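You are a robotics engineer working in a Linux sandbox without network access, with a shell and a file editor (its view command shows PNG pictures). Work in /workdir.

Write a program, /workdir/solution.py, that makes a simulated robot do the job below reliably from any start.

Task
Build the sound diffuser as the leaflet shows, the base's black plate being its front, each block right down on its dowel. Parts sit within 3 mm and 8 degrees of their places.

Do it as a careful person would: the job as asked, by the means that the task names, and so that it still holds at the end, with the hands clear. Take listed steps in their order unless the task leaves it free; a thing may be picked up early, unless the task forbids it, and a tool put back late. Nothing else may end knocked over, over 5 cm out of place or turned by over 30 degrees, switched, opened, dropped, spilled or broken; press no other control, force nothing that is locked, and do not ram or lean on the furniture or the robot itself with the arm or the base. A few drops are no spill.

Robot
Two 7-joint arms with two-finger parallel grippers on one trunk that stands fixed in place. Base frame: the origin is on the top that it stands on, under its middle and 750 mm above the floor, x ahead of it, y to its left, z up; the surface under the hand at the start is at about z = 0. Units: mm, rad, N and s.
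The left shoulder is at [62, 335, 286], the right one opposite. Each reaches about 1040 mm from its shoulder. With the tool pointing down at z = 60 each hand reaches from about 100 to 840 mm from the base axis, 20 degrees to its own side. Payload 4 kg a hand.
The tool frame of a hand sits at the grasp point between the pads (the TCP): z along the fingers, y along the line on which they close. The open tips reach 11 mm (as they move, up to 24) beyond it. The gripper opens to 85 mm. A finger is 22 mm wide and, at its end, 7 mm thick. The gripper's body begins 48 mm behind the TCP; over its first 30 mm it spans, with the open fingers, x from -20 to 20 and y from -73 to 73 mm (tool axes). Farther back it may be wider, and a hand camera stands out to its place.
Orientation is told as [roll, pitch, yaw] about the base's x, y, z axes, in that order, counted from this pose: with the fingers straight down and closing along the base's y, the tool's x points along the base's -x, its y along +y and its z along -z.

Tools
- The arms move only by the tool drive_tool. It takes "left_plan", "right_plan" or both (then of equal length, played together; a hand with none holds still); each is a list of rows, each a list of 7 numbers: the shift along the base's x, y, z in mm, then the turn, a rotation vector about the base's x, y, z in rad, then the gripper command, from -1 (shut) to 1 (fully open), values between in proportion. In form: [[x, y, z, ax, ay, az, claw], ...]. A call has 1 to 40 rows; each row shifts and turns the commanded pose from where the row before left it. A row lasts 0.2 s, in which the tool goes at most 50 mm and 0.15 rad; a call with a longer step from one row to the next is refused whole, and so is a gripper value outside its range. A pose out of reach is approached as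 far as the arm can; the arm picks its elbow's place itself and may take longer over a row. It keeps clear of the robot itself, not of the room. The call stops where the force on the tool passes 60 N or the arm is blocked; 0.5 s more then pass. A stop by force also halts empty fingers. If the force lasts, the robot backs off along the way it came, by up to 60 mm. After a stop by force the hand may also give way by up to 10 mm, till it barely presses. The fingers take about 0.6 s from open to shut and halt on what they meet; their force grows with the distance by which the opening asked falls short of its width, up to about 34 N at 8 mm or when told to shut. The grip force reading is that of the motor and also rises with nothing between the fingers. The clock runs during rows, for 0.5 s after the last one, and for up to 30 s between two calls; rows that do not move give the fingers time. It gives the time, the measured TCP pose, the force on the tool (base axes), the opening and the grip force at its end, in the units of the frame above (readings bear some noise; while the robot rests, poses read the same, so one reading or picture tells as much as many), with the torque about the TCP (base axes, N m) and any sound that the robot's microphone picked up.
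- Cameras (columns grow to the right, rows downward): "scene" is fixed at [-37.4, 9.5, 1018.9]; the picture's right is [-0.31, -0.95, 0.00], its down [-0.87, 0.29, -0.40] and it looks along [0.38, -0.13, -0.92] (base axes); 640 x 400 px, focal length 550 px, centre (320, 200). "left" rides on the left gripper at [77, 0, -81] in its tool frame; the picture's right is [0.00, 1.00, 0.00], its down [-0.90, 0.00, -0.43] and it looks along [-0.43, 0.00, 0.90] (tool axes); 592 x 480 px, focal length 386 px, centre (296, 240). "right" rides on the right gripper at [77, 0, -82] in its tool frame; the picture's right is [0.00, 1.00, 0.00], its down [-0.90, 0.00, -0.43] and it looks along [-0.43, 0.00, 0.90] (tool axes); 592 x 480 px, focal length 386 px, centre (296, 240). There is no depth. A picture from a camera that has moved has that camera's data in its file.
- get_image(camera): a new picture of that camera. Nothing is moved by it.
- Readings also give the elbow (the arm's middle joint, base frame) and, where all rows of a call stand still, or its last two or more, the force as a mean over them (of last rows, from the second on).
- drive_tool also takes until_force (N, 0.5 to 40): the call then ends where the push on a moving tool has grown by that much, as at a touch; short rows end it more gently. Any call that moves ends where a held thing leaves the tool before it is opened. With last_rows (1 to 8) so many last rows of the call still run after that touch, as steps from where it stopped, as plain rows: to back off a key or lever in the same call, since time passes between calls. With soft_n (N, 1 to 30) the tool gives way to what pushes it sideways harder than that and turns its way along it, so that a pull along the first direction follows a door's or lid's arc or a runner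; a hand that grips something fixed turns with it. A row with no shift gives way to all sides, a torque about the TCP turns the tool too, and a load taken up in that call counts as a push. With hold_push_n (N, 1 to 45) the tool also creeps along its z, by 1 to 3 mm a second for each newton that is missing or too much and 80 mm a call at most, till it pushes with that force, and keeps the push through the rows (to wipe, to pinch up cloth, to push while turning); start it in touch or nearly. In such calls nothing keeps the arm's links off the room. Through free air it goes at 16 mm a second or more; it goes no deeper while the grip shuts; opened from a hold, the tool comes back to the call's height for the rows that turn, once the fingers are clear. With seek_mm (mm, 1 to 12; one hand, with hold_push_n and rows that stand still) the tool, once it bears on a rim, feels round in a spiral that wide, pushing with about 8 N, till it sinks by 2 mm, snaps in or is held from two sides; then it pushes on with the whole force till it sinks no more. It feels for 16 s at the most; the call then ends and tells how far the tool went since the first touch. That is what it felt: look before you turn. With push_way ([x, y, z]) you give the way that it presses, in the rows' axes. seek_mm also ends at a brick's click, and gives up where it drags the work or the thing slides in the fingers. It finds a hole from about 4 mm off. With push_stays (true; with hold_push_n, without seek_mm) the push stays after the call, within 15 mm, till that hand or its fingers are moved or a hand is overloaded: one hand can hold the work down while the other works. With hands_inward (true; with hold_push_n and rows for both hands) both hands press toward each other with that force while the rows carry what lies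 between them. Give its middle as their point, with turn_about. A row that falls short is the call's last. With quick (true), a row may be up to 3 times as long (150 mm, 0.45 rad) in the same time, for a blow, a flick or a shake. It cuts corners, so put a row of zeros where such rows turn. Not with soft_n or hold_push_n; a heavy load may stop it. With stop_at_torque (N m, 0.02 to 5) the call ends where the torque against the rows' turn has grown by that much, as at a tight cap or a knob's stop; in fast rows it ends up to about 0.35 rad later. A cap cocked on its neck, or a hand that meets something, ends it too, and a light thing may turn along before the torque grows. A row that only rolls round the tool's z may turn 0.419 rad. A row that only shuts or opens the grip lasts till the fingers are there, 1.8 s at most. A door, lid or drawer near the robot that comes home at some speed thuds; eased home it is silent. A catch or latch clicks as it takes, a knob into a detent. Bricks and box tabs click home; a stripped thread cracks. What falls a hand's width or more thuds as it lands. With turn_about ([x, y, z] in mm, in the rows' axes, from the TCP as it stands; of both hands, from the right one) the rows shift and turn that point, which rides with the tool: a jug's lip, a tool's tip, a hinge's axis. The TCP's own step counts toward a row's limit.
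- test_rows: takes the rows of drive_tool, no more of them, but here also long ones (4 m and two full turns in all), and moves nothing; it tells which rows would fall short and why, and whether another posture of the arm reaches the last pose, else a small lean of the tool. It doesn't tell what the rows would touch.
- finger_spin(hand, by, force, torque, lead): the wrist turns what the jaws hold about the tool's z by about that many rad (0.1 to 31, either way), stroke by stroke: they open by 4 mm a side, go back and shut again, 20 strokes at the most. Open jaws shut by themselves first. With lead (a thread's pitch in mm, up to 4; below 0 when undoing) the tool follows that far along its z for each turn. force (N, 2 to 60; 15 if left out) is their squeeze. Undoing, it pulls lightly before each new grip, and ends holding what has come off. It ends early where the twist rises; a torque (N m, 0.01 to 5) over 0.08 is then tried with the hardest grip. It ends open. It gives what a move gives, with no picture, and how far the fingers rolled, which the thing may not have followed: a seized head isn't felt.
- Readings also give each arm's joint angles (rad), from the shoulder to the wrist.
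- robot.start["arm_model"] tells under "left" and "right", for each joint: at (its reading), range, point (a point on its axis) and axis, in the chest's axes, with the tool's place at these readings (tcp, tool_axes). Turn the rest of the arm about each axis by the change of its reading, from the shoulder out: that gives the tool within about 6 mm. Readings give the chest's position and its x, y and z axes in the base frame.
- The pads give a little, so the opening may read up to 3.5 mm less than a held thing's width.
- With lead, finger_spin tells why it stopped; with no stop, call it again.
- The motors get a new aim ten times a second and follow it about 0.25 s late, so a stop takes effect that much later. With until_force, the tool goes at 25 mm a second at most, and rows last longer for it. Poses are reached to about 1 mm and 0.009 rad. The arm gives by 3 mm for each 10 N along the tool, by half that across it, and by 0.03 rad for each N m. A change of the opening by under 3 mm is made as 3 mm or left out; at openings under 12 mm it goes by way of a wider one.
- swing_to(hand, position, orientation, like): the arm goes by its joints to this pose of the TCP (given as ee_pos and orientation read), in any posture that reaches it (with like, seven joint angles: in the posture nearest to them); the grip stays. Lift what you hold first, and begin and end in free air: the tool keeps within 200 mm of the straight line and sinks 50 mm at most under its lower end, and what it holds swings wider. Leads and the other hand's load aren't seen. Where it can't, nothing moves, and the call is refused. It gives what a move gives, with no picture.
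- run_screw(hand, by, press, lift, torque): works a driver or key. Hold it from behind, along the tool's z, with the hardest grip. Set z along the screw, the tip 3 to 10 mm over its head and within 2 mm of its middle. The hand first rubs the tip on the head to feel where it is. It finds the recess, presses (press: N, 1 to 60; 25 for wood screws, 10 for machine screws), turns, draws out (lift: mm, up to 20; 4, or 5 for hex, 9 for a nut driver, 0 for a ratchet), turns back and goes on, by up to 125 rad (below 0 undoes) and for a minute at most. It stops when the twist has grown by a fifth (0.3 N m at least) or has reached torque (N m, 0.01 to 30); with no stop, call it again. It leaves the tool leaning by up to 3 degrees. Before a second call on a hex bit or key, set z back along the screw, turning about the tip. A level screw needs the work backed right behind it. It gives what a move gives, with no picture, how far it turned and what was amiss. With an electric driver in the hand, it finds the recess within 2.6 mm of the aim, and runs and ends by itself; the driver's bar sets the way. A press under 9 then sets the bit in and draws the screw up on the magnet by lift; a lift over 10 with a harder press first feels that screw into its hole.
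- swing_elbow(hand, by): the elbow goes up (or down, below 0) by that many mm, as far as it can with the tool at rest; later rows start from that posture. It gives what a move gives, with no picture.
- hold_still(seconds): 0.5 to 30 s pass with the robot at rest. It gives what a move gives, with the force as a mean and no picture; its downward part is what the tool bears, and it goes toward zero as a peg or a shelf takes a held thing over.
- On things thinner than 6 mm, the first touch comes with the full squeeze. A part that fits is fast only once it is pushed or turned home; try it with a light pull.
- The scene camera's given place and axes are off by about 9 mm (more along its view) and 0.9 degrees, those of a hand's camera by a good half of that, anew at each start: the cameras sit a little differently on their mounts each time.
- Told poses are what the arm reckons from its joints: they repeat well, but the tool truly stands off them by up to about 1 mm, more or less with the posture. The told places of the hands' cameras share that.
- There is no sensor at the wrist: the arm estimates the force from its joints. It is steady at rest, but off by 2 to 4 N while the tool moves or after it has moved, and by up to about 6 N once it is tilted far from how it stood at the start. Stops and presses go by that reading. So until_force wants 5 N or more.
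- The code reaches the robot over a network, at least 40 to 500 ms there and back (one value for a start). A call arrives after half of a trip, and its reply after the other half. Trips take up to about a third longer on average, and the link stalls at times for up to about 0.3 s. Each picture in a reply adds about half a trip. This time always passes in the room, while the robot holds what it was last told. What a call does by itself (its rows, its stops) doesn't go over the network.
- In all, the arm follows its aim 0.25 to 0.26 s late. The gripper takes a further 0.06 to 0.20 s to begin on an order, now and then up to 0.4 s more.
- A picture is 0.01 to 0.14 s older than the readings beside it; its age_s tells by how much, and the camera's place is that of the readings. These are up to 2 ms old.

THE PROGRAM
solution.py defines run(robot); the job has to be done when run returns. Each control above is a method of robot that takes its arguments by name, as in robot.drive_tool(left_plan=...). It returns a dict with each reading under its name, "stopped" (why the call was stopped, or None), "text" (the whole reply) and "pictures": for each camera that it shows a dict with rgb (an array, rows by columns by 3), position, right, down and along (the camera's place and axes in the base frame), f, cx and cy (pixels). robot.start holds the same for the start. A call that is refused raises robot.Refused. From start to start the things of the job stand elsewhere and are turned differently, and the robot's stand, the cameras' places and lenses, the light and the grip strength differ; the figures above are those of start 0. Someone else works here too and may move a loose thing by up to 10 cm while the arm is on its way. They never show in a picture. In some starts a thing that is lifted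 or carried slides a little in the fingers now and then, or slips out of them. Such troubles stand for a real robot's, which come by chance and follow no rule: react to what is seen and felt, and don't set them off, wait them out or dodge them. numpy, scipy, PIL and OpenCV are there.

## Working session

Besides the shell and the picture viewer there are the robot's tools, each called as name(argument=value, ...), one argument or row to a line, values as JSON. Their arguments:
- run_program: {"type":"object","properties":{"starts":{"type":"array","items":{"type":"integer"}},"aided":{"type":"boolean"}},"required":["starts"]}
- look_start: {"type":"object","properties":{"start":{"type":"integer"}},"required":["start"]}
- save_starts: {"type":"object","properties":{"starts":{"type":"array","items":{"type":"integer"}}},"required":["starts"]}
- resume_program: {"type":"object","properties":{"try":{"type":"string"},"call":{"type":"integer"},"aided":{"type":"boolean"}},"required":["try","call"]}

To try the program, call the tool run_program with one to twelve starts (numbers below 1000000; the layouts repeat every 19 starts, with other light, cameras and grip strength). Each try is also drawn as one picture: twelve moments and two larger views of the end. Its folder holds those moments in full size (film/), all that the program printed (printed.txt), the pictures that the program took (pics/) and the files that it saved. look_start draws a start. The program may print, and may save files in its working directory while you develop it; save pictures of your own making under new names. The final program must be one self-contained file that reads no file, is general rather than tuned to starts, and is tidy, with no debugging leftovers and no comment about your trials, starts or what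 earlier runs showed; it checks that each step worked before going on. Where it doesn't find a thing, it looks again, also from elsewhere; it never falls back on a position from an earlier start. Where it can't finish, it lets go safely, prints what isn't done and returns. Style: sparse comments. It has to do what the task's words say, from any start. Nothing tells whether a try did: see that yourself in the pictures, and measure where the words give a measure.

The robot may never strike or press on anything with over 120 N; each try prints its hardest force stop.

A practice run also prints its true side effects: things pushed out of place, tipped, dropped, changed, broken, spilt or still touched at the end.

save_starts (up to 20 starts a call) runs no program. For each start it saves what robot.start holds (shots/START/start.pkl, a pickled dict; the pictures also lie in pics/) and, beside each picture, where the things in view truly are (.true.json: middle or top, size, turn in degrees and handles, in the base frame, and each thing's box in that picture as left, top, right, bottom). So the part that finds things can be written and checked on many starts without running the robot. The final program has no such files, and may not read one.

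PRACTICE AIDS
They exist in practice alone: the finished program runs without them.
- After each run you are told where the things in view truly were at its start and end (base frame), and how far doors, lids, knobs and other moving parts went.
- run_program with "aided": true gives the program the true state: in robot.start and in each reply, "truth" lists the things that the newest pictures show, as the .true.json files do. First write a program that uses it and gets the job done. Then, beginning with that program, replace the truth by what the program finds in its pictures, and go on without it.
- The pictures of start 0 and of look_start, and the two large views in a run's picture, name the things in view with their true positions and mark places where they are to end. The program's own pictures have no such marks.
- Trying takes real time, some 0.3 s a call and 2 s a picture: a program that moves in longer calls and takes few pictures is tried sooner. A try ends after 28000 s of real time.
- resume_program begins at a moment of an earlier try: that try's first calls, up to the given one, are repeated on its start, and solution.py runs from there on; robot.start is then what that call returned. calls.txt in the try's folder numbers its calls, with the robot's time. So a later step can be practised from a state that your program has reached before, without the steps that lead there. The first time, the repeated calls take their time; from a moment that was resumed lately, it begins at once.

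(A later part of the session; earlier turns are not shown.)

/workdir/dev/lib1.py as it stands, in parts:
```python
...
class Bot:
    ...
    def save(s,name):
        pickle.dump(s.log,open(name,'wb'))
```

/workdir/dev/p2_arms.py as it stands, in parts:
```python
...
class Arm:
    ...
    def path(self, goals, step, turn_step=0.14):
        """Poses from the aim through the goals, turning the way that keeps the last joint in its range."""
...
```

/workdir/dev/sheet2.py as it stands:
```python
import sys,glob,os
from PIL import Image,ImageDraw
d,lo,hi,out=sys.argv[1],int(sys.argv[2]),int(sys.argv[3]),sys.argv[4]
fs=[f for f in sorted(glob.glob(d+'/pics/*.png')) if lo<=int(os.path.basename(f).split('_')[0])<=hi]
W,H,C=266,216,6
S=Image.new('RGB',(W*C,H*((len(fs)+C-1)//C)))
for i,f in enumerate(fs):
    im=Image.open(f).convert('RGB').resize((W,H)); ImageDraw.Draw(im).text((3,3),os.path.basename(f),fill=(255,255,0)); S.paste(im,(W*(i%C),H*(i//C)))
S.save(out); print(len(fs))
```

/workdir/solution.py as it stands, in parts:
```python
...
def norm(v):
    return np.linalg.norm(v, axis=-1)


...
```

```bash
cd /workdir; cat > dev/meas.py <<'E'
import numpy as np
D={
38000:((290,-121,-83),"y298,-180,56,-83 b248,-105,80,-83 w253,-145,44,-173 r258,-185,68,-84 w284,-61,44,-83 r333,-135,68,7 b323,-57,80,-83 y328,-96,56,-83 b293,-140,80,-83 y244,-65,56,7 r289,-100,68,-83 w338,-175,44,6"),
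38001:((287,-110,-99),"y278,-170,56,-99 b251,-85,80,-99 w245,-124,44,-99 r239,-163,68,-99 w298,-51,44,-99 r324,-136,68,-9 b284,-130,80,-9 y330,-97,56,-99 b337,-57,80,-99 y258,-45,56,-9 r291,-91,68,-99 w318,-176,44,-9"),
38002:((280,-115,-90),"y321,-95,56,-90 b241,-95,80,-90 w321,-175,44,-90 r241,-175,68,-89 w280,-55,44,-90 r321,-135,68,-89 b320,-55,80,-90 y241,-55,56,0 b281,-135,80,-180 y281,-175,56,0 r280,-95,68,-90 w241,-135,44,0"),
38003:((199,-65,-85),"y155,-8,56,-85 b158,-48,80,-175 w162,-89,44,-175 r198,-45,68,-85 w245,-121,44,-85 r165,-128,68,-85 b202,-84,80,5 y205,-124,56,-85 b235,-1,80,-85 y238,-41,56,-85 r242,-81,68,5 w194,-5,44,-85"),
38008:((266,-114,-102),"y255,-173,56,-102 b232,-87,80,-102 w224,-126,44,-102 r216,-165,68,-102 w280,-56,44,-102 r302,-142,68,-12 b263,-134,80,-12 y310,-103,56,-103 b319,-64,80,-102 y240,-47,56,-102 r271,-95,68,-102 w294,-181,44,-12"),
38009:((269,-112,-92),"y310,-93,56,-92 b269,-132,80,177 w272,-52,44,-92 r228,-171,68,-92 w229,-130,44,-92 r309,-133,68,179 b230,-91,80,-92 y232,-51,56,-2 b312,-53,80,178 y268,-172,56,-2 r271,-92,68,-92 w307,-174,44,-2"),
38013:((303,-106,-101),"y293,-165,56,-101 b269,-79,80,-101 w262,-118,44,-101 r253,-158,68,-101 w316,-48,44,-101 r340,-134,68,-11 b300,-126,80,-11 y347,-94,56,-101 b355,-55,80,-100 y277,-40,56,-10 r308,-87,68,-101 w332,-173,44,-11"),
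38014:((199,-59,-109),"y181,10,56,-109 b168,-27,80,-109 w155,-65,44,-110 r206,-41,68,-109 w218,-129,44,-19 r142,-103,68,-109 b193,-78,80,-109 y180,-116,56,-108 b257,-16,80,-111 y244,-54,56,-109 r231,-91,68,-18 w220,-3,44,-109"),
38015:((275,-118,-96),"y270,-178,56,-96 b238,-94,80,-96 w234,-134,44,-96 r230,-174,68,-97 w282,-58,44,-96 r313,-142,68,-6 b274,-139,80,-96 y318,-102,56,-95 b321,-62,80,-96 y242,-55,56,-6 r278,-98,68,-96 w310,-182,44,-6"),
38016:((264,-108,-93),"y262,-168,56,-92 b226,-86,80,-93 w224,-126,44,177 r222,-165,68,-93 w268,-48,44,-92 r304,-129,68,-2 b264,-128,80,-92 y306,-90,56,-92 b308,-50,80,-93 y228,-46,56,-2 r266,-88,68,-92 w301,-169,44,-2")}
Z=dict(w=44,y=56,r=68,b=80)
for s,((x,y,a),T) in D.items():
    t=np.radians(a+90); R=np.array([[np.cos(t),-np.sin(t)],[np.sin(t),np.cos(t)]]); G=[[' ']*4 for _ in range(3)]; E=[];A=[]
    for b in T.split():
        v=np.array(b[1:].split(','),float); l=(v[:2]-[x,y])@R-[0.8,0]; r,c=round(1-l[0]/40),round(1.5-l[1]/40); G[r][c]=b[0]
        E.append(np.linalg.norm([l[0]-(1-r)*40,l[1]-(1.5-c)*40,v[2]-Z[b[0]]])); A.append(abs((v[3]-a+45)%90-45))
    print(s,'/'.join(map(''.join,G)),f'worst {max(E):.1f} mm {max(A):.0f} deg')
E
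python dev/meas.py; for d in runs/038_*; do echo "$d printed=[$(cat $d/printed.txt)] pics $(ls $d/pics/*.png | wc -l)"; done; cmp solution.py runs/038_start38000/solution.py && echo identical
python dev/sheet2.py runs/038_start38001 100 999 dev/sa.png; python dev/sheet2.py runs/038_start38002 100 999 dev/sb.png; python dev/sheet2.py runs/038_start38015 100 999 dev/sc.png; cat runs/038_start38001/pics/$(ls runs/038_start38001/pics | grep json | tail -1)
```

```text
38000 byrw/wrby/ybwr worst 1.2 mm 1 deg
38001 byrw/wrby/ybwr worst 1.0 mm 0 deg
38002 byrw/wrby/ybwr worst 0.8 mm 1 deg
38003 byrw/wrby/ybwr worst 1.0 mm 0 deg
38008 byrw/wrby/ybwr worst 0.9 mm 1 deg
38009 byrw/wrby/ybwr worst 0.9 mm 1 deg
38013 byrw/wrby/ybwr worst 1.3 mm 1 deg
38014 byrw/wrby/ybwr worst 0.9 mm 2 deg
38015 byrw/wrby/ybwr worst 1.1 mm 1 deg
38016 byrw/wrby/ybwr worst 1.2 mm 1 deg
runs/038_start38000 printed=[] pics 87
runs/038_start38001 printed=[] pics 90
runs/038_start38002 printed=[] pics 95
runs/038_start38003 printed=[] pics 86
runs/038_start38008 printed=[] pics 87
runs/038_start38009 printed=[] pics 91
runs/038_start38013 printed=[] pics 87
runs/038_start38014 printed=[] pics 97
runs/038_start38015 printed=[] pics 91
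runs/038_start38016 printed=[] pics 85
identical
71
76
71
{"position": [295.5, -90.6, 326.4], "right": [-1.0, -0.003, -0.0017], "down": [-0.0031, 0.9954, 0.0958], "along": [0.0015, 0.0958, -0.9954], "f": 385.5, "cx": 296.0, "cy": 240.0, "age_s": 0.103}
```

View /workdir/runs/038_start38002/film.png

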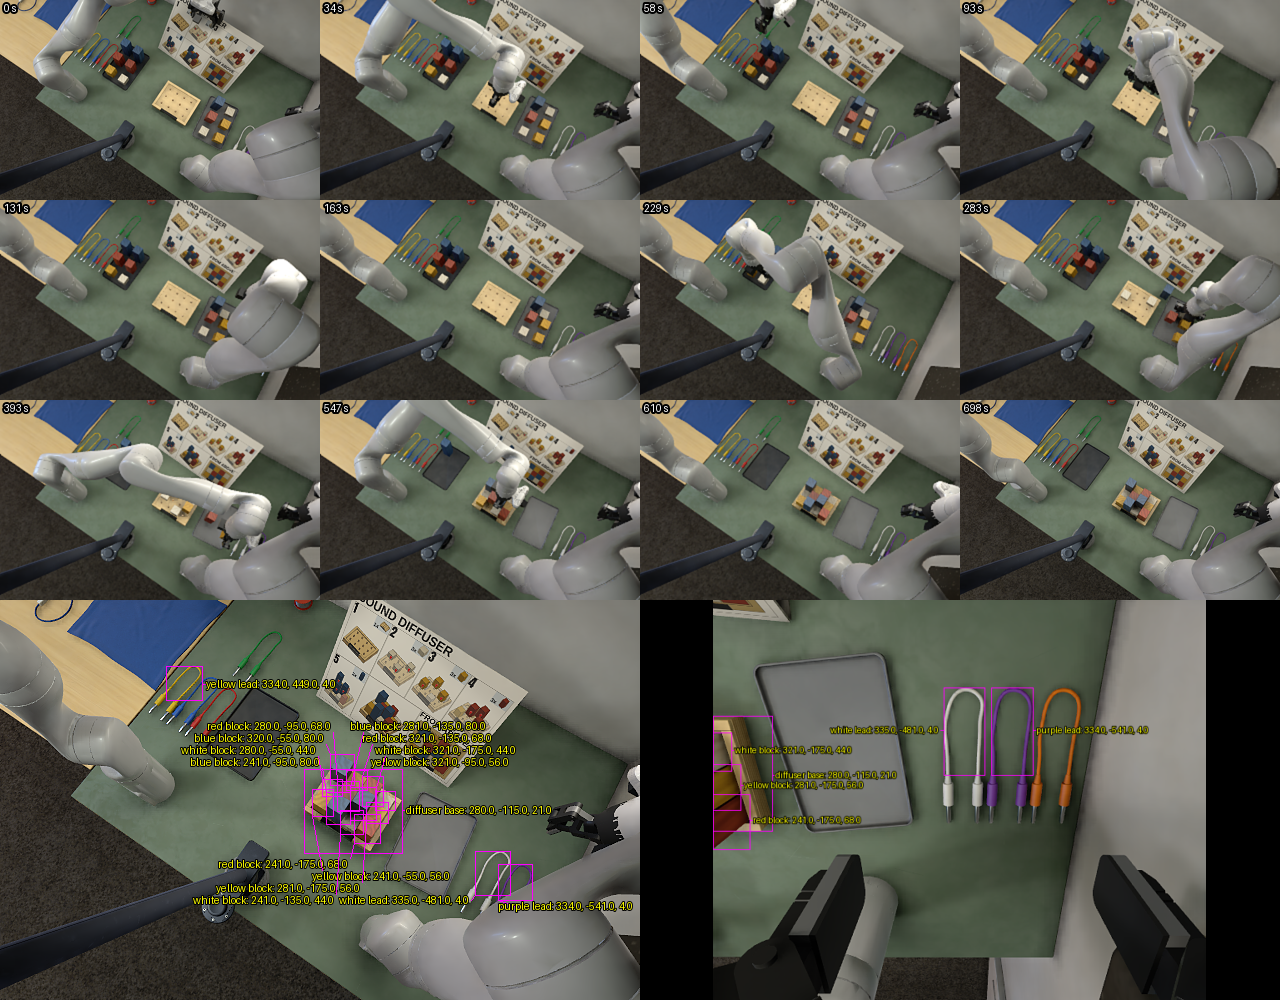

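```bash
cd /workdir; for d in runs/038_*; do echo -n "${d#runs/038_start} "; awk '{c=$4; if(c=="test_rows")printf " "; else if(c=="get_image")printf "I"}' $d/calls.txt | tr -s ' ' | awk '{for(i=1;i<=NF;i++)printf "%d ",length($i)}'; echo; done; echo reference with slips:; for d in runs/037_*; do echo -n "${d#runs/037_start} "; awk '{c=$4; if(c=="test_rows")printf " "; else if(c=="get_image")printf "I"}' $d/calls.txt | tr -s ' ' | awk '{for(i=1;i<=NF;i++)printf "%d ",length($i)}'; echo; done
```

```text
38000 3 1 1 1 1 5 1 1 1 1 1 7 5 6 4 5 5 5 5 5 4 5 5 1 1 1 1 1 1 
38001 3 1 1 1 1 5 1 1 1 1 1 5 5 5 5 5 1 1 1 1 5 5 5 5 5 5 5 1 1 1 1 1 1 
38002 3 1 1 1 1 5 1 1 1 1 1 1 1 1 1 1 5 5 3 7 5 6 5 5 5 5 4 5 4 1 1 1 1 1 1 
38003 3 1 1 1 1 5 1 1 1 1 1 5 5 5 5 5 5 5 5 5 5 5 5 1 1 1 1 1 1 
38008 3 1 1 1 1 5 1 1 1 1 1 5 5 5 5 5 5 5 5 5 6 5 5 1 1 1 1 1 1 
38009 3 1 1 1 1 5 1 1 1 1 1 9 5 5 5 5 5 5 5 5 4 5 7 1 1 1 1 1 1 
38013 3 1 1 1 1 5 1 1 1 1 1 5 5 5 5 5 5 6 5 5 4 5 6 1 1 1 1 1 1 
38014 3 1 1 1 1 5 1 1 1 1 1 6 5 5 5 3 1 1 1 1 1 5 6 5 5 6 6 5 5 1 1 1 1 1 
38015 3 1 1 1 1 5 1 1 1 1 1 1 1 1 4 5 7 4 5 6 5 5 5 5 6 5 1 1 1 1 1 1 
38016 3 1 1 1 1 5 1 1 1 1 1 5 5 5 4 5 5 5 5 5 5 5 5 1 1 1 1 1 1 
reference with slips:
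105 3 1 1 1 1 5 1 1 1 1 1 1 1 1 1 5 5 5 5 5 5 5 5 8 2 1 1 1 1 1 1 1 1 5 5 3 3 4 1 1 1 1 1 1 
177 3 1 1 1 1 5 1 1 1 1 1 1 1 1 1 4 5 5 1 1 1 1 1 5 5 5 5 5 5 4 5 5 1 1 1 1 1 1 
19016 3 1 1 1 1 5 1 1 1 1 1 5 8 6 5 5 6 5 2 1 1 1 1 1 5 6 2 1 1 1 1 1 1 1 1 1 5 5 2 1 1 1 1 1 1 1 1 1 3 5 1 1 1 1 1 1 
```

```bash
cd /workdir; cat > dev/seg.py <<'E'
import sys,glob,os
from PIL import Image,ImageDraw
W,H,C=222,180,7
parts=[('038_start38001',36,16+25+14),('038_start38002',30,44),('038_start38014',37,51)]
parts=[('038_start38001',36,50),('038_start38002',30,44),('038_start38014',36,50)]
fs=[]
for d,a,b in parts:
    F=[f for f in sorted(glob.glob(f'runs/{d}/pics/*.png')) if not os.path.basename(f).startswith('000')]
    fs+=[(d[-5:],f) for f in F[a:b]]
S=Image.new('RGB',(W*C,H*((len(fs)+C-1)//C)))
for i,(d,f) in enumerate(fs):
    im=Image.open(f).convert('RGB').resize((W,H)); ImageDraw.Draw(im).text((3,3),d+' '+os.path.basename(f),fill=(255,255,0)); S.paste(im,(W*(i%C),H*(i//C)))
S.save('dev/seg.png')
E
python dev/seg.py
```

```text
(no output)
```

View /workdir/dev/seg.png

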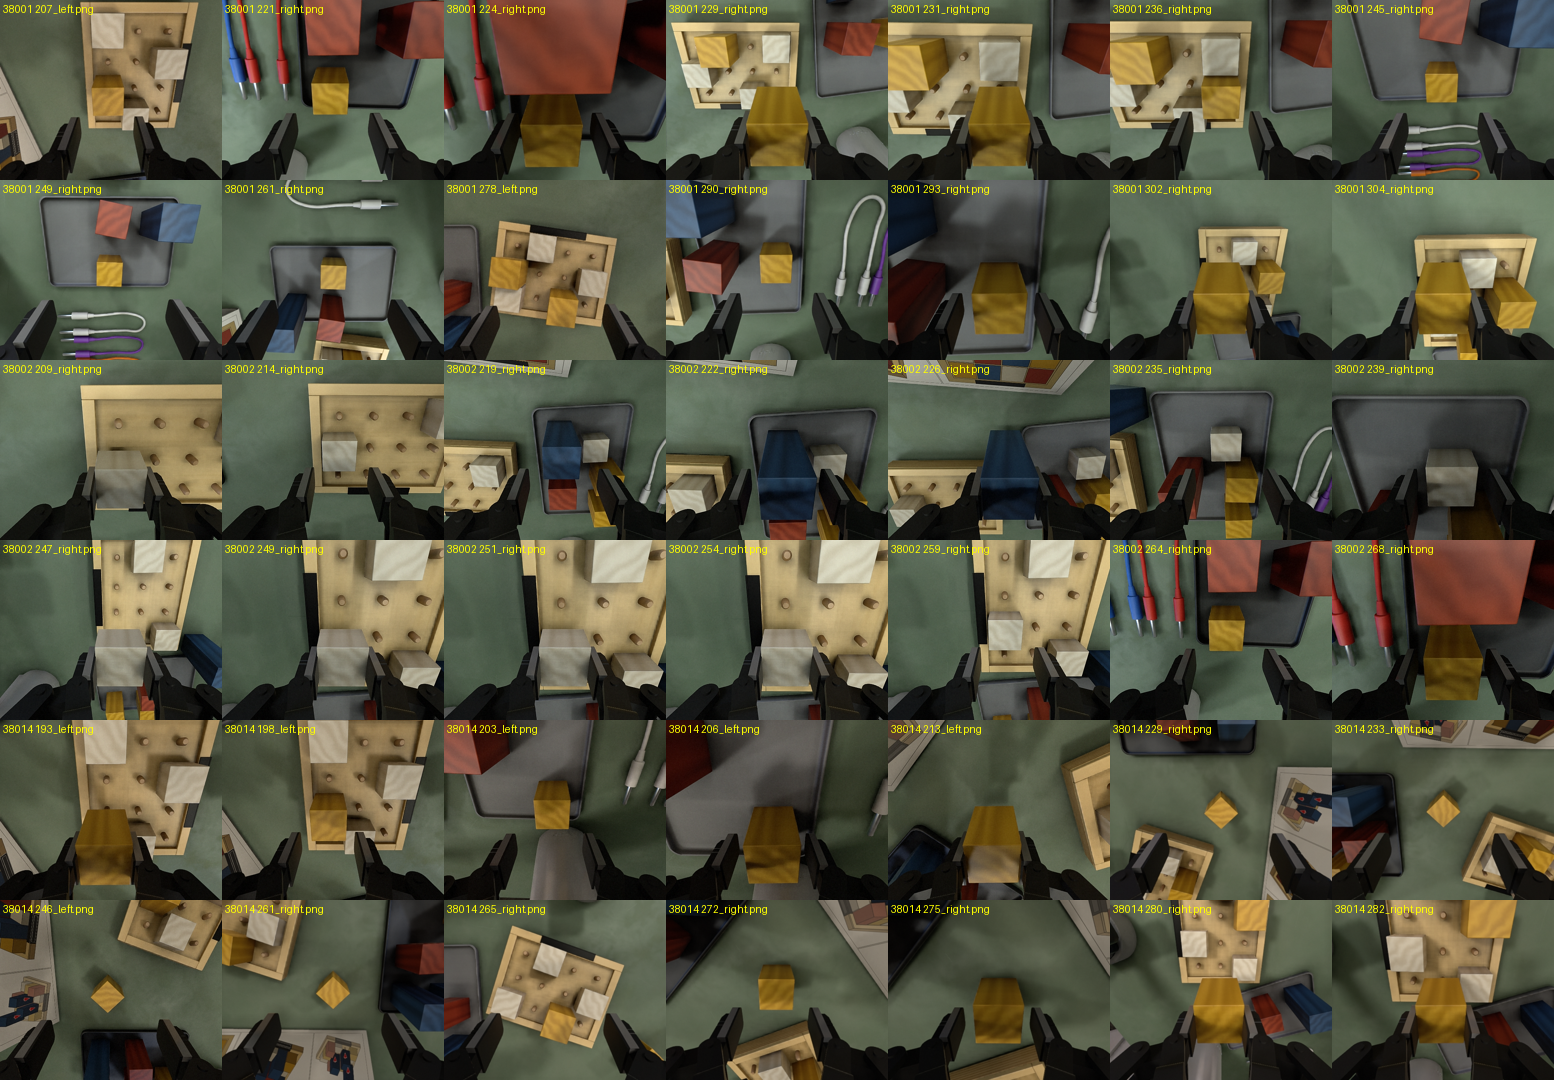

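```bash
cd /workdir; awk '$4=="get_image"{n++} {print $0, n}' runs/038_start38001/calls.txt | awk '$5>=41 && $5<=43'; echo; awk '$4=="get_image"{n++} {print $0, n}' runs/038_start38014/calls.txt | awk '$5>=39 && $5<=41'
```

```text
196 289.1 s get_image 41
197 290.5 s drive_tool 41
198 293.3 s drive_tool 41
199 294.6 s drive_tool 41
200 296.0 s drive_tool 41
201 296.4 s get_image 42
202 297.1 s test_rows 42
203 298.8 s drive_tool 42
204 300.3 s drive_tool 42
205 301.9 s drive_tool 42
206 303.3 s drive_tool 42
207 304.7 s drive_tool 42
208 305.7 s drive_tool 42
209 306.1 s get_image 43
210 308.2 s drive_tool 43
211 308.6 s test_rows 43
212 309.9 s drive_tool 43

174 205.5 s get_image 39
175 206.7 s drive_tool 39
176 209.9 s drive_tool 39
177 210.0 s get_image 40
178 211.8 s drive_tool 40
179 213.2 s drive_tool 40
180 214.6 s drive_tool 40
181 215.6 s drive_tool 40
182 219.0 s drive_tool 40
183 219.1 s get_image 41
184 220.0 s drive_tool 41
185 221.6 s drive_tool 41
186 222.6 s drive_tool 41
187 223.6 s drive_tool 41
188 224.6 s drive_tool 41
189 226.4 s drive_tool 41
190 227.8 s drive_tool 41
191 228.9 s drive_tool 41
192 229.0 s test_rows 41
193 230.0 s drive_tool 41
194 232.0 s drive_tool 41
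195 233.3 s drive_tool 41
196 234.6 s drive_tool 41
197 235.8 s drive_tool 41
```

```bash
cd /workdir; cat > solution.py <<'E'
def run(robot):
    print(robot.start.get("stopped"))
    print(robot.start.get("text", "")[:1500])
E
```

```text
(no output)
```

resume_program(
  try="038_start38014",
  call=180,
)

```text
start 38014: the program ran to its end; ended at 215 s after 0 calls; force stops 0; side effects: diffuser block is still touched; picture: runs/039_start38014/film.png
truly, at the start (base frame, mm): diffuser base middle [199.0, -59.0, 21.0], turned -109.0 degrees; yellow block middle [189.0, 295.0, 32.0], turned -88.0 degrees; blue block middle [331.0, 295.0, 56.0], turned -90.0 degrees; white block middle [165.0, -236.0, 20.0], turned -91.0 degrees; red block middle [260.0, 295.0, 44.0], turned -87.0 degrees; white block middle [189.0, 223.0, 20.0], turned -89.0 degrees; red block middle [236.0, -234.0, 44.0], turned -90.0 degrees; blue block middle [307.0, -233.0, 56.0], turned -92.0 degrees; yellow block middle [166.0, -308.0, 32.0], turned -87.0 degrees; blue block middle [331.0, 223.0, 56.0], turned -90.0 degrees; yellow block middle [237.0, -306.0, 32.0], turned -91.0 degrees; red block middle [260.0, 223.0, 44.0], turned -87.0 degrees; white block middle [308.0, -305.0, 20.0], turned -88.0 degrees; leaflet middle [509.0, -49.0, 133.0], turned -91.0 degrees; white lead middle [285.0, -431.0, 4.0]; purple lead middle [284.0, -491.0, 4.0]
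truly, at the end (base frame, mm): diffuser base middle [199.0, -59.0, 21.0], turned -109.0 degrees; blue block middle [331.0, 295.0, 56.0], turned -90.0 degrees; white block middle [155.0, -65.0, 44.0], turned -110.0 degrees; red block middle [260.0, 295.0, 44.0], turned -87.0 degrees; white block middle [218.0, -129.0, 44.0], turned -19.0 degrees; red block middle [236.0, -234.0, 44.0], turned -90.0 degrees; blue block middle [307.0, -233.0, 56.0], turned -92.0 degrees; yellow block middle [167.0, -307.0, 32.0], turned -87.0 degrees; blue block middle [331.0, 223.0, 56.0], turned -90.0 degrees; red block middle [260.0, 223.0, 44.0], turned -87.0 degrees; white block middle [220.0, -3.0, 44.0], turned -109.0 degrees; grey block tray middle [237.0, -270.0, 6.0], turned -89.0 degrees; white plug middle [192.0, -411.0, 7.0], turned -90.0 degrees; white plug middle [192.0, -451.0, 7.0], turned -90.0 degrees; purple plug middle [192.0, -471.0, 7.0], turned -90.0 degrees; white lead middle [285.0, -431.0, 4.0]
None
t: 214.6
left_ee_pos: [165.4, -307.0, 52.0]
left_orientation: [0.002, -0.061, -3.1]
left_ft_force: [0.9, -1.1, 4.9]
left_ft_torque: [0.41, 0.24, 0.03]
left_gripper_width: 38.0
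left_gripper_force: 39.1
left_joint angles: [1.377, 1.045, 0.002, 0.972, -0.068, 1.133, -1.389]
left_elbow: [135.1, -26.1, 496.9]
right_ee_pos: [354.8, -484.8, 325.1]
right_orientation: [-0.004, -0.002, 3.141]
right_ft_force: [0.4, 0.4, 1.8]
right_ft_torque: [0.03, 0.07, -0.12]
right_gripper_width: 46.0
right_gripper_force: 0.0
right_joint angles: [-0.483, 0.066, 0.007, 1.733, -0.002, 1.346, 0.49]
right_elbow: [81.9, -348.0, 706.2]
left joints allow a turn about the tool's z of: [0.0, -0.349]
chest position: [-0.1, 0.1, 285.9]
chest axes: [[1.0, 0.0, 0.0], [0.0, 1.0, 0.0], [0.0, 0.0, 1.0]]
```

resume_program(
  try="038_start38001",
  call=209,
)

```text
start 38001: the program ran to its end; ended at 306 s after 0 calls; force stops 0; side effects: none; picture: runs/040_start38001/film.png
truly, at the start (base frame, mm): diffuser base middle [287.0, -110.0, 21.0], turned -99.0 degrees; yellow block middle [239.0, 245.0, 32.0], turned -88.0 degrees; blue block middle [381.0, 245.0, 56.0], turned -90.0 degrees; white block middle [241.0, -281.0, 20.0], turned -92.0 degrees; red block middle [310.0, 245.0, 44.0], turned -87.0 degrees; white block middle [239.0, 173.0, 20.0], turned -89.0 degrees; red block middle [312.0, -282.0, 44.0], turned -91.0 degrees; blue block middle [383.0, -282.0, 56.0], turned -93.0 degrees; yellow block middle [241.0, -353.0, 32.0], turned -88.0 degrees; blue block middle [381.0, 173.0, 56.0], turned -90.0 degrees; yellow block middle [312.0, -354.0, 32.0], turned -92.0 degrees; red block middle [310.0, 173.0, 44.0], turned -87.0 degrees; white block middle [383.0, -354.0, 20.0], turned -89.0 degrees; white lead middle [335.0, -481.0, 4.0]; purple lead middle [334.0, -541.0, 4.0]; white plug middle [242.0, -461.0, 7.0], turned -90.0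 degrees
truly, at the end (base frame, mm): diffuser base middle [287.0, -110.0, 21.0], turned -99.0 degrees; yellow block middle [278.0, -170.0, 56.0], turned -99.0 degrees; blue block middle [381.0, 245.0, 56.0], turned -90.0 degrees; white block middle [245.0, -124.0, 44.0], turned -99.0 degrees; red block middle [310.0, 245.0, 44.0], turned -87.0 degrees; white block middle [298.0, -51.0, 44.0], turned -99.0 degrees; red block middle [317.0, -278.0, 44.0], turned -101.0 degrees; blue block middle [383.0, -282.0, 56.0], turned -93.0 degrees; yellow block middle [330.0, -97.0, 56.0], turned -99.0 degrees; blue block middle [381.0, 173.0, 56.0], turned -90.0 degrees; yellow block middle [312.0, -354.0, 32.0], turned -92.0 degrees; red block middle [310.0, 173.0, 44.0], turned -87.0 degrees; white block middle [318.0, -176.0, 44.0], turned -9.0 degrees; grey block tray middle [312.0, -318.0, 6.0], turned -90.0 degrees; white plug middle [242.0, -461.0, 7.0], turned -90.0 degrees; white lead middle [335.0, -481.0, 4.0]
None
taken
```

```bash
cd /workdir; cp dev/final_v3.py solution.py; ls -d runs/039* runs/04* 2>/dev/null; cat runs/039*/printed.txt
```

```text
runs/039_start38014
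runs/040_start38001
None
t: 214.6
left_ee_pos: [165.4, -307.0, 52.0]
left_orientation: [0.002, -0.061, -3.1]
left_ft_force: [0.9, -1.1, 4.9]
left_ft_torque: [0.41, 0.24, 0.03]
left_gripper_width: 38.0
left_gripper_force: 39.1
left_joint angles: [1.377, 1.045, 0.002, 0.972, -0.068, 1.133, -1.389]
left_elbow: [135.1, -26.1, 496.9]
right_ee_pos: [354.8, -484.8, 325.1]
right_orientation: [-0.004, -0.002, 3.141]
right_ft_force: [0.4, 0.4, 1.8]
right_ft_torque: [0.03, 0.07, -0.12]
right_gripper_width: 46.0
right_gripper_force: 0.0
right_joint angles: [-0.483, 0.066, 0.007, 1.733, -0.002, 1.346, 0.49]
right_elbow: [81.9, -348.0, 706.2]
left joints allow a turn about the tool's z of: [0.0, -0.349]
chest position: [-0.1, 0.1, 285.9]
chest axes: [[1.0, 0.0, 0.0], [0.0, 1.0, 0.0], [0.0, 0.0, 1.0]]
```

```bash
cd /workdir; cat > solution.py <<'E'
def run(robot):
    print(robot.start.get("stopped"))
    print(robot.start.get("text", "")[:1500])
E
python dev/sheet2.py runs/038_start38001 70 215 dev/sa.png
```

```text
27
```

resume_program(
  try="038_start38014",
  call=179,
)

```text
start 38014: the program ran to its end; ended at 213 s after 0 calls; force stops 0; side effects: diffuser block is still touched; picture: runs/041_start38014/film.png
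truly, at the start (base frame, mm): diffuser base middle [199.0, -59.0, 21.0], turned -109.0 degrees; yellow block middle [189.0, 295.0, 32.0], turned -88.0 degrees; blue block middle [331.0, 295.0, 56.0], turned -90.0 degrees; white block middle [165.0, -236.0, 20.0], turned -91.0 degrees; red block middle [260.0, 295.0, 44.0], turned -87.0 degrees; white block middle [189.0, 223.0, 20.0], turned -89.0 degrees; red block middle [236.0, -234.0, 44.0], turned -90.0 degrees; blue block middle [307.0, -233.0, 56.0], turned -92.0 degrees; yellow block middle [166.0, -308.0, 32.0], turned -87.0 degrees; blue block middle [331.0, 223.0, 56.0], turned -90.0 degrees; yellow block middle [237.0, -306.0, 32.0], turned -91.0 degrees; red block middle [260.0, 223.0, 44.0], turned -87.0 degrees; white block middle [308.0, -305.0, 20.0], turned -88.0 degrees; leaflet middle [509.0, -49.0, 133.0], turned -91.0 degrees; white lead middle [285.0, -431.0, 4.0]; purple lead middle [284.0, -491.0, 4.0]
truly, at the end (base frame, mm): diffuser base middle [199.0, -59.0, 21.0], turned -109.0 degrees; blue block middle [331.0, 295.0, 56.0], turned -90.0 degrees; white block middle [155.0, -65.0, 44.0], turned -110.0 degrees; red block middle [260.0, 295.0, 44.0], turned -87.0 degrees; white block middle [218.0, -129.0, 44.0], turned -19.0 degrees; red block middle [236.0, -234.0, 44.0], turned -90.0 degrees; blue block middle [307.0, -233.0, 56.0], turned -92.0 degrees; yellow block middle [167.0, -307.0, 144.0], turned -87.0 degrees; blue block middle [331.0, 223.0, 56.0], turned -90.0 degrees; white block middle [220.0, -3.0, 44.0], turned -109.0 degrees; grey block tray middle [237.0, -270.0, 6.0], turned -89.0 degrees; white plug middle [192.0, -411.0, 7.0], turned -90.0 degrees; white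 plug middle [192.0, -451.0, 7.0], turned -90.0 degrees; purple plug middle [192.0, -471.0, 7.0], turned -90.0 degrees; white lead middle [285.0, -431.0, 4.0]; purple plug middle [192.0, -511.0, 7.0], turned -90.0 degrees
None
t: 213.2
left_ee_pos: [165.2, -306.3, 164.7]
left_orientation: [0.002, -0.061, -3.1]
left_ft_force: [0.3, -0.4, -1.2]
left_ft_torque: [0.12, 0.18, -0.03]
left_gripper_width: 38.0
left_gripper_force: 39.1
left_joint angles: [1.379, 0.935, 0.005, 0.834, -0.065, 1.381, -1.403]
left_elbow: [130.1, -1.1, 535.9]
left hand out of reach, approached as far as the arm can: row 4 (row 4: the arm would meet the other arm; short by 26.0 mm and 0.0 rad)
right_ee_pos: [354.8, -484.8, 325.1]
right_orientation: [-0.004, -0.002, 3.141]
right_ft_force: [0.3, 0.4, 1.4]
right_ft_torque: [0.0, 0.04, -0.14]
right_gripper_width: 46.0
right_gripper_force: 0.0
right_joint angles: [-0.483, 0.066, 0.007, 1.733, -0.002, 1.346, 0.49]
right_elbow: [81.9, -348.0, 706.2]
left joints allow a turn about the tool's z of: [0.0, 0.0]
chest position: [-0.1, 0.1, 285.9]
chest axes: [[1.0, 0.0, 0.0], [0.0, 1.0, 0.0], [0.0, 0.0, 1.0]]
```

resume_program(
  try="038_start38014",
  call=178,
)

```text
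start 38014: the program ran to its end; ended at 212 s after 0 calls; force stops 0; side effects: diffuser block is still touched; picture: runs/042_start38014/film.png
truly, at the start (base frame, mm): diffuser base middle [199.0, -59.0, 21.0], turned -109.0 degrees; yellow block middle [189.0, 295.0, 32.0], turned -88.0 degrees; blue block middle [331.0, 295.0, 56.0], turned -90.0 degrees; white block middle [165.0, -236.0, 20.0], turned -91.0 degrees; red block middle [260.0, 295.0, 44.0], turned -87.0 degrees; white block middle [189.0, 223.0, 20.0], turned -89.0 degrees; red block middle [236.0, -234.0, 44.0], turned -90.0 degrees; blue block middle [307.0, -233.0, 56.0], turned -92.0 degrees; yellow block middle [166.0, -308.0, 32.0], turned -87.0 degrees; blue block middle [331.0, 223.0, 56.0], turned -90.0 degrees; yellow block middle [237.0, -306.0, 32.0], turned -91.0 degrees; red block middle [260.0, 223.0, 44.0], turned -87.0 degrees; white block middle [308.0, -305.0, 20.0], turned -88.0 degrees; leaflet middle [509.0, -49.0, 133.0], turned -91.0 degrees; white lead middle [285.0, -431.0, 4.0]; purple lead middle [284.0, -491.0, 4.0]
truly, at the end (base frame, mm): diffuser base middle [199.0, -59.0, 21.0], turned -109.0 degrees; blue block middle [331.0, 295.0, 56.0], turned -90.0 degrees; white block middle [155.0, -65.0, 44.0], turned -110.0 degrees; red block middle [260.0, 295.0, 44.0], turned -87.0 degrees; white block middle [218.0, -129.0, 44.0], turned -19.0 degrees; red block middle [236.0, -234.0, 44.0], turned -90.0 degrees; blue block middle [307.0, -233.0, 56.0], turned -92.0 degrees; yellow block middle [167.0, -306.0, 32.0], turned -87.0 degrees; blue block middle [331.0, 223.0, 56.0], turned -90.0 degrees; red block middle [260.0,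 223.0, 44.0], turned -87.0 degrees; white block middle [220.0, -3.0, 44.0], turned -109.0 degrees; grey block tray middle [237.0, -270.0, 6.0], turned -89.0 degrees; white plug middle [192.0, -411.0, 7.0], turned -90.0 degrees; white plug middle [192.0, -451.0, 7.0], turned -90.0 degrees; purple plug middle [192.0, -471.0, 7.0], turned -90.0 degrees; white lead middle [285.0, -431.0, 4.0]
None
t: 211.8
left_ee_pos: [165.4, -306.1, 52.3]
left_orientation: [0.002, -0.061, -3.1]
left_ft_force: [-0.6, -0.7, 0.8]
left_mean force: [-0.54, -0.59, 0.78]
left_ft_torque: [0.12, -0.01, 0.13]
left_gripper_width: 38.0
left_gripper_force: 38.4
left_joint angles: [1.375, 1.044, 0.0, 0.976, -0.066, 1.131, -1.389]
left_elbow: [136.0, -25.9, 498.1]
right_ee_pos: [354.8, -485.0, 324.9]
right_orientation: [-0.003, -0.002, 3.142]
right_ft_force: [0.4, 0.2, 1.7]
right_mean force: [0.3, 0.25, 1.68]
right_ft_torque: [0.03, 0.07, -0.12]
right_gripper_width: 46.0
right_gripper_force: 0.0
right_joint angles: [-0.483, 0.066, 0.007, 1.733, -0.002, 1.346, 0.49]
right_elbow: [82.0, -348.0, 706.0]
left joints allow a turn about the tool's z of: [0.698, -1.047]
chest position: [-0.1, 0.1, 285.9]
chest axes: [[1.0, 0.0, 0.0], [0.0, 1.0, 0.0], [0.0, 0.0, 1.0]]
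```

```bash
cd /workdir; cp dev/final_v3.py solution.py
```

```text
(no output)
```

View /workdir/dev/sa.png

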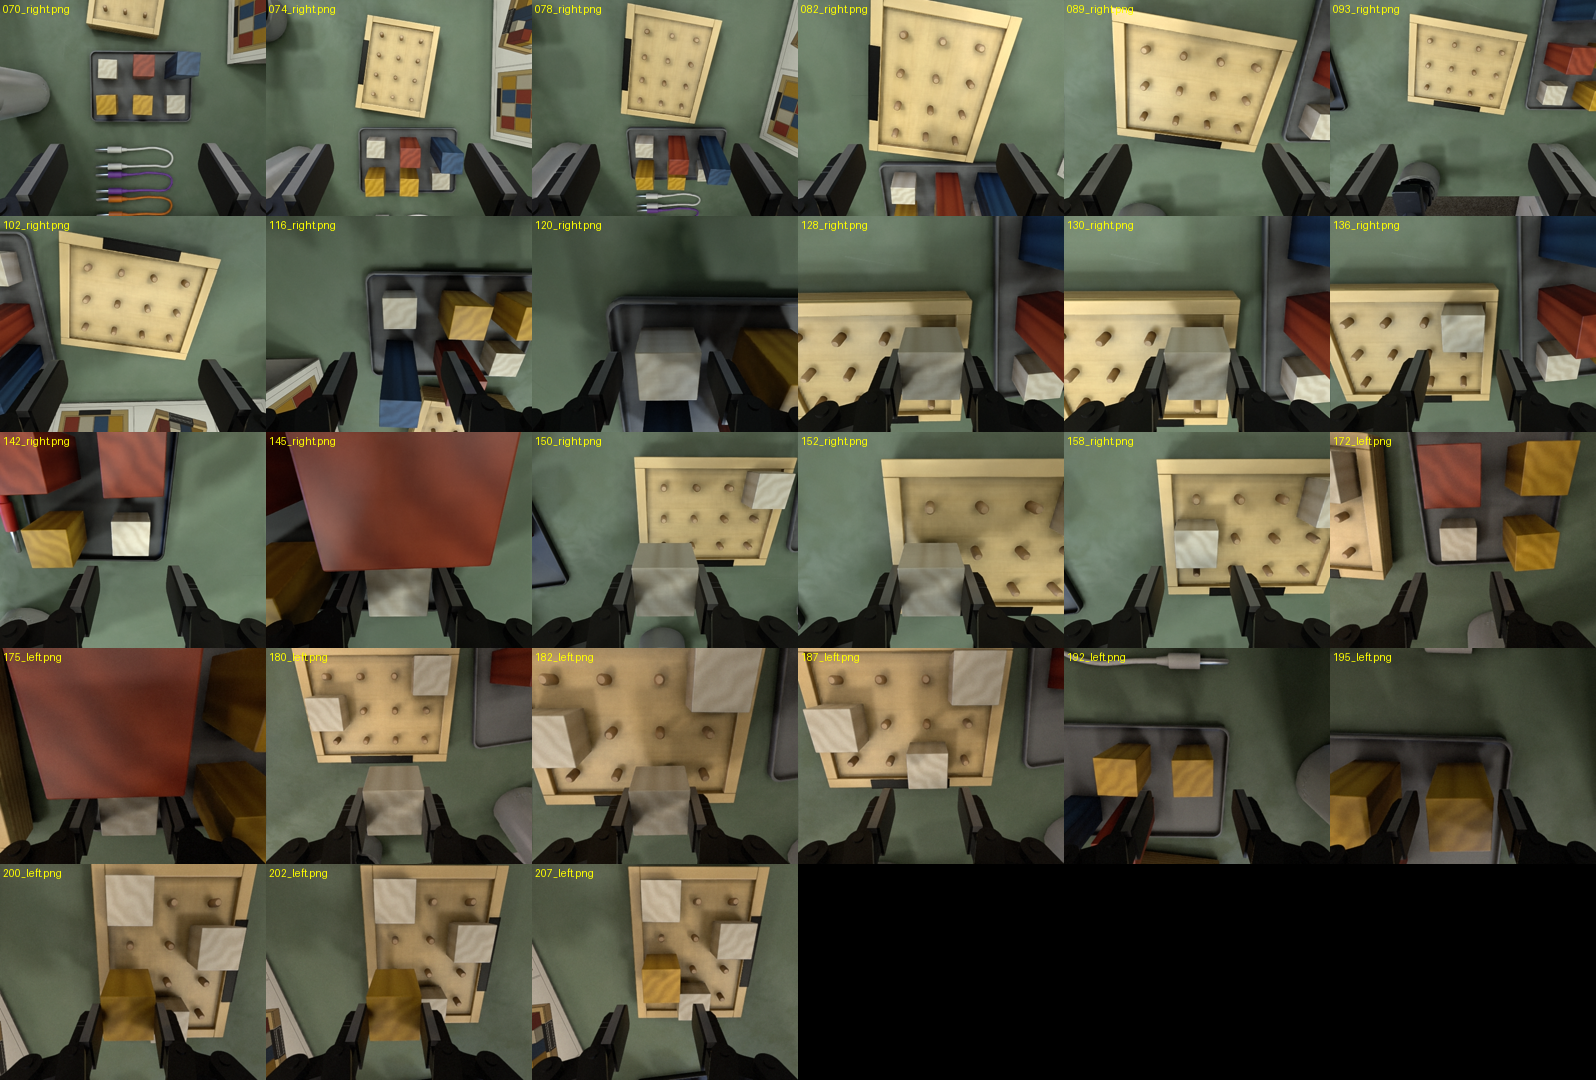

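```bash
cd /workdir; cat > solution.py <<'E'
def run(robot):
    print(robot.start.get("stopped"))
    print(" | ".join(l for l in robot.start.get("text", "").split("\n") if "ee_pos" in l or "orientation" in l or "force" in l or "width" in l))
E
awk '$4=="get_image"{n++} {print $1,$2,$4, n}' runs/038_start38001/calls.txt | awk '$4>=27 && $4<=40' | tr '\n' ';'
```

```text
131 186.6 get_image 27;132 188.9 drive_tool 27;133 191.8 swing_to 27;134 193.2 drive_tool 27;135 194.7 drive_tool 27;136 196.2 drive_tool 27;137 196.5 test_rows 27;138 198.0 drive_tool 27;139 199.6 drive_tool 27;140 201.8 drive_tool 27;141 203.5 drive_tool 27;142 206.5 drive_tool 27;143 206.9 get_image 28;144 208.2 drive_tool 28;145 212.2 drive_tool 28;146 212.6 get_image 29;147 214.8 drive_tool 29;148 216.4 drive_tool 29;149 218.2 drive_tool 29;150 218.6 get_image 30;151 220.3 drive_tool 30;152 220.7 get_image 31;153 222.0 drive_tool 31;154 224.2 drive_tool 31;155 225.5 drive_tool 31;156 226.8 drive_tool 31;157 227.1 get_image 32;158 227.9 test_rows 32;159 230.9 drive_tool 32;160 233.0 drive_tool 32;161 233.3 get_image 33;162 234.7 drive_tool 33;163 238.1 drive_tool 33;164 238.5 get_image 34;165 240.9 drive_tool 34;166 242.3 drive_tool 34;167 245.1 drive_tool 34;168 245.5 get_image 35;169 247.3 drive_tool 35;170 247.7 get_image 36;171 249.0 drive_tool 36;172 251.9 drive_tool 36;173 253.3 drive_tool 36;174 255.3 drive_tool 36;175 255.7 get_image 37;176 258.2 drive_tool 37;177 260.4 drive_tool 37;178 261.9 drive_tool 37;179 263.3 drive_tool 37;180 263.7 test_rows 37;181 265.7 drive_tool 37;182 267.2 drive_tool 37;183 268.7 drive_tool 37;184 270.1 drive_tool 37;185 272.0 drive_tool 37;186 273.4 drive_tool 37;187 273.8 get_image 38;188 275.2 drive_tool 38;189 278.6 drive_tool 38;190 279.0 get_image 39;191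 281.3 drive_tool 39;192 283.1 drive_tool 39;193 286.7 drive_tool 39;194 287.1 get_image 40;195 288.8 drive_tool 40;
```

resume_program(
  try="038_start38001",
  call=145,
)

```text
start 38001: the program ran to its end; ended at 212 s after 0 calls; force stops 0; side effects: none; picture: runs/043_start38001/film.png
truly, at the start (base frame, mm): diffuser base middle [287.0, -110.0, 21.0], turned -99.0 degrees; yellow block middle [239.0, 245.0, 32.0], turned -88.0 degrees; blue block middle [381.0, 245.0, 56.0], turned -90.0 degrees; white block middle [241.0, -281.0, 20.0], turned -92.0 degrees; red block middle [310.0, 245.0, 44.0], turned -87.0 degrees; white block middle [239.0, 173.0, 20.0], turned -89.0 degrees; red block middle [312.0, -282.0, 44.0], turned -91.0 degrees; blue block middle [383.0, -282.0, 56.0], turned -93.0 degrees; yellow block middle [241.0, -353.0, 32.0], turned -88.0 degrees; blue block middle [381.0, 173.0, 56.0], turned -90.0 degrees; yellow block middle [312.0, -354.0, 32.0], turned -92.0 degrees; red block middle [310.0, 173.0, 44.0], turned -87.0 degrees; white block middle [383.0, -354.0, 20.0], turned -89.0 degrees; white lead middle [335.0, -481.0, 4.0]; purple lead middle [334.0, -541.0, 4.0]; white plug middle [242.0, -461.0, 7.0], turned -90.0 degrees
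truly, at the end (base frame, mm): diffuser base middle [287.0, -110.0, 21.0], turned -99.0 degrees; blue block middle [381.0, 245.0, 56.0], turned -90.0 degrees; white block middle [241.0, -281.0, 20.0], turned -92.0 degrees; red block middle [310.0, 245.0, 44.0], turned -87.0 degrees; white block middle [298.0, -51.0, 44.0], turned -99.0 degrees; red block middle [312.0, -282.0, 44.0], turned -91.0 degrees; blue block middle [383.0, -282.0, 56.0], turned -93.0 degrees; yellow block middle [241.0, -353.0, 32.0], turned -88.0 degrees; blue block middle [381.0, 173.0, 56.0], turned -90.0 degrees; yellow block middle [312.0, -354.0, 32.0], turned -92.0 degrees; red block middle [310.0, 173.0, 44.0], turned -87.0 degrees; white block middle [318.0, -176.0, 44.0], turned -9.0 degrees; grey block tray middle [312.0, -318.0, 6.0], turned -90.0 degrees; white plug middle [242.0, -461.0, 7.0], turned -90.0 degrees; white plug middle [242.0, -501.0, 7.0], turned -90.0 degrees; white lead middle [335.0, -481.0, 4.0]
None
left_ee_pos: [242.1, -281.1, 41.0] | left_orientation: [0.002, 0.001, 3.105] | left_ft_force: [-0.6, 0.1, 1.1] | left_gripper_width: 46.3 | left_gripper_force: 0.1 | right_ee_pos: [354.9, -484.2, 324.4] | right_orientation: [0.0, 0.003, 3.138] | right_ft_force: [-0.1, -1.2, -0.6] | right_gripper_width: 46.3 | right_gripper_force: 0.0
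```

resume_program(
  try="038_start38001",
  call=157,
)

```text
start 38001: the program ran to its end; ended at 227 s after 0 calls; force stops 0; side effects: none; picture: runs/044_start38001/film.png
truly, at the start (base frame, mm): diffuser base middle [287.0, -110.0, 21.0], turned -99.0 degrees; yellow block middle [239.0, 245.0, 32.0], turned -88.0 degrees; blue block middle [381.0, 245.0, 56.0], turned -90.0 degrees; white block middle [241.0, -281.0, 20.0], turned -92.0 degrees; red block middle [310.0, 245.0, 44.0], turned -87.0 degrees; white block middle [239.0, 173.0, 20.0], turned -89.0 degrees; red block middle [312.0, -282.0, 44.0], turned -91.0 degrees; blue block middle [383.0, -282.0, 56.0], turned -93.0 degrees; yellow block middle [241.0, -353.0, 32.0], turned -88.0 degrees; blue block middle [381.0, 173.0, 56.0], turned -90.0 degrees; yellow block middle [312.0, -354.0, 32.0], turned -92.0 degrees; red block middle [310.0, 173.0, 44.0], turned -87.0 degrees; white block middle [383.0, -354.0, 20.0], turned -89.0 degrees; white lead middle [335.0, -481.0, 4.0]; purple lead middle [334.0, -541.0, 4.0]; white plug middle [242.0, -461.0, 7.0], turned -90.0 degrees
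truly, at the end (base frame, mm): diffuser base middle [287.0, -110.0, 21.0], turned -99.0 degrees; yellow block middle [239.0, 245.0, 32.0], turned -88.0 degrees; blue block middle [381.0, 245.0, 56.0], turned -90.0 degrees; white block middle [245.0, -124.0, 44.0], turned -99.0 degrees; red block middle [310.0, 245.0, 44.0], turned -87.0 degrees; white block middle [298.0, -51.0, 44.0], turned -99.0 degrees; red block middle [312.0, -282.0, 44.0], turned -91.0 degrees; blue block middle [383.0, -282.0, 56.0], turned -93.0 degrees; yellow block middle [241.0, -353.0, 32.0], turned -88.0 degrees; blue block middle [381.0, 173.0, 56.0], turned -90.0 degrees; yellow block middle [312.0, -354.0, 32.0], turned -92.0 degrees; red block middle [310.0, 173.0, 44.0], turned -87.0 degrees; white block middle [318.0, -176.0, 44.0], turned -9.0 degrees; grey block tray middle [312.0, -318.0, 6.0], turned -90.0 degrees; white lead middle [335.0, -481.0, 4.0]; purple lead middle [334.0, -541.0, 4.0]
None
```

resume_program(
  try="038_start38001",
  call=165,
)

```text
start 38001: the program ran to its end; ended at 241 s after 0 calls; force stops 0; side effects: diffuser block is still touched; picture: runs/045_start38001/film.png
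truly, at the start (base frame, mm): diffuser base middle [287.0, -110.0, 21.0], turned -99.0 degrees; yellow block middle [239.0, 245.0, 32.0], turned -88.0 degrees; blue block middle [381.0, 245.0, 56.0], turned -90.0 degrees; white block middle [241.0, -281.0, 20.0], turned -92.0 degrees; red block middle [310.0, 245.0, 44.0], turned -87.0 degrees; white block middle [239.0, 173.0, 20.0], turned -89.0 degrees; red block middle [312.0, -282.0, 44.0], turned -91.0 degrees; blue block middle [383.0, -282.0, 56.0], turned -93.0 degrees; yellow block middle [241.0, -353.0, 32.0], turned -88.0 degrees; blue block middle [381.0, 173.0, 56.0], turned -90.0 degrees; yellow block middle [312.0, -354.0, 32.0], turned -92.0 degrees; red block middle [310.0, 173.0, 44.0], turned -87.0 degrees; white block middle [383.0, -354.0, 20.0], turned -89.0 degrees; white lead middle [335.0, -481.0, 4.0]; purple lead middle [334.0, -541.0, 4.0]; white plug middle [242.0, -461.0, 7.0], turned -90.0 degrees
truly, at the end (base frame, mm): diffuser base middle [287.0, -110.0, 21.0], turned -99.0 degrees; blue block middle [381.0, 245.0, 56.0], turned -90.0 degrees; white block middle [245.0, -124.0, 44.0], turned -99.0 degrees; red block middle [310.0, 245.0, 44.0], turned -87.0 degrees; white block middle [298.0, -51.0, 44.0], turned -99.0 degrees; red block middle [312.0, -282.0, 44.0], turned -91.0 degrees; blue block middle [383.0, -282.0, 56.0], turned -93.0 degrees; yellow block middle [242.0, -353.0, 32.0], turned -89.0 degrees; blue block middle [381.0, 173.0, 56.0], turned -90.0 degrees; yellow block middle [312.0, -354.0, 32.0], turned -92.0 degrees; white block middle [318.0, -176.0, 44.0], turned -9.0 degrees; grey block tray middle [312.0, -318.0, 6.0], turned -90.0 degrees;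 white plug middle [242.0, -461.0, 7.0], turned -90.0 degrees; white plug middle [242.0, -501.0, 7.0], turned -90.0 degrees; white lead middle [335.0, -481.0, 4.0]; purple plug middle [242.0, -521.0, 7.0], turned -90.0 degrees
None
left_ee_pos: [242.4, -352.1, 52.9] | left_orientation: [0.004, 0.122, 1.606] | left_ft_force: [-0.2, -1.1, 2.1] | left_mean force: [-0.27, -1.17, 2.09] | left_gripper_width: 37.9 | left_gripper_force: 40.6 | right_ee_pos: [354.7, -484.3, 324.4] | right_orientation: [0.0, 0.003, 3.138] | right_ft_force: [0.0, -1.0, -0.7] | right_mean force: [-0.07, -1.22, -0.61] | right_gripper_width: 46.3 | right_gripper_force: 0.1
```

```bash
cd /workdir; cp solution.py dev/probe.py; cp dev/final_v3.py solution.py
```

```text
(no output)
```

```bash
cd /workdir; cp dev/probe.py solution.py
```

```text
(no output)
```

resume_program(
  try="038_start38001",
  call=167,
)

```text
start 38001: the program ran to its end; ended at 245 s after 0 calls; force stops 0; side effects: diffuser block is still touched; picture: runs/046_start38001/film.png
truly, at the start (base frame, mm): diffuser base middle [287.0, -110.0, 21.0], turned -99.0 degrees; yellow block middle [239.0, 245.0, 32.0], turned -88.0 degrees; blue block middle [381.0, 245.0, 56.0], turned -90.0 degrees; white block middle [241.0, -281.0, 20.0], turned -92.0 degrees; red block middle [310.0, 245.0, 44.0], turned -87.0 degrees; white block middle [239.0, 173.0, 20.0], turned -89.0 degrees; red block middle [312.0, -282.0, 44.0], turned -91.0 degrees; blue block middle [383.0, -282.0, 56.0], turned -93.0 degrees; yellow block middle [241.0, -353.0, 32.0], turned -88.0 degrees; blue block middle [381.0, 173.0, 56.0], turned -90.0 degrees; yellow block middle [312.0, -354.0, 32.0], turned -92.0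 degrees; red block middle [310.0, 173.0, 44.0], turned -87.0 degrees; white block middle [383.0, -354.0, 20.0], turned -89.0 degrees; white lead middle [335.0, -481.0, 4.0]; purple lead middle [334.0, -541.0, 4.0]; white plug middle [242.0, -461.0, 7.0], turned -90.0 degrees
truly, at the end (base frame, mm): diffuser base middle [287.0, -110.0, 21.0], turned -99.0 degrees; yellow block middle [239.0, 245.0, 32.0], turned -88.0 degrees; blue block middle [381.0, 245.0, 56.0], turned -90.0 degrees; white block middle [245.0, -124.0, 44.0], turned -99.0 degrees; red block middle [310.0, 245.0, 44.0], turned -87.0 degrees; white block middle [298.0, -51.0, 44.0], turned -99.0 degrees; red block middle [312.0, -282.0, 44.0], turned -91.0 degrees; blue block middle [383.0, -282.0, 56.0], turned -93.0 degrees; yellow block middle [332.0, -95.0, 98.0], turned -99.0 degrees; blue block middle [381.0, 173.0, 56.0], turned -90.0 degrees; yellow block middle [312.0, -354.0, 32.0], turned -92.0 degrees; red block middle [310.0, 173.0, 44.0], turned -87.0 degrees; white block middle [318.0, -176.0, 44.0], turned -9.0 degrees; grey block tray middle [312.0, -318.0, 6.0], turned -90.0 degrees; leaflet middle [595.0, -55.0, 133.0], turned -89.0 degrees; white lead middle [335.0, -481.0, 4.0]
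None
left_ee_pos: [332.5, -94.8, 119.1] | left_orientation: [0.005, 0.11, 1.426] | left_ft_force: [1.5, 0.1, -0.4] | left_gripper_width: 37.9 | left_gripper_force: 40.3 | right_ee_pos: [355.1, -484.0, 324.4] | right_orientation: [0.0, 0.003, 3.138] | right_ft_force: [-0.1, -1.3, -0.7] | right_gripper_width: 46.3 | right_gripper_force: 0.0
```

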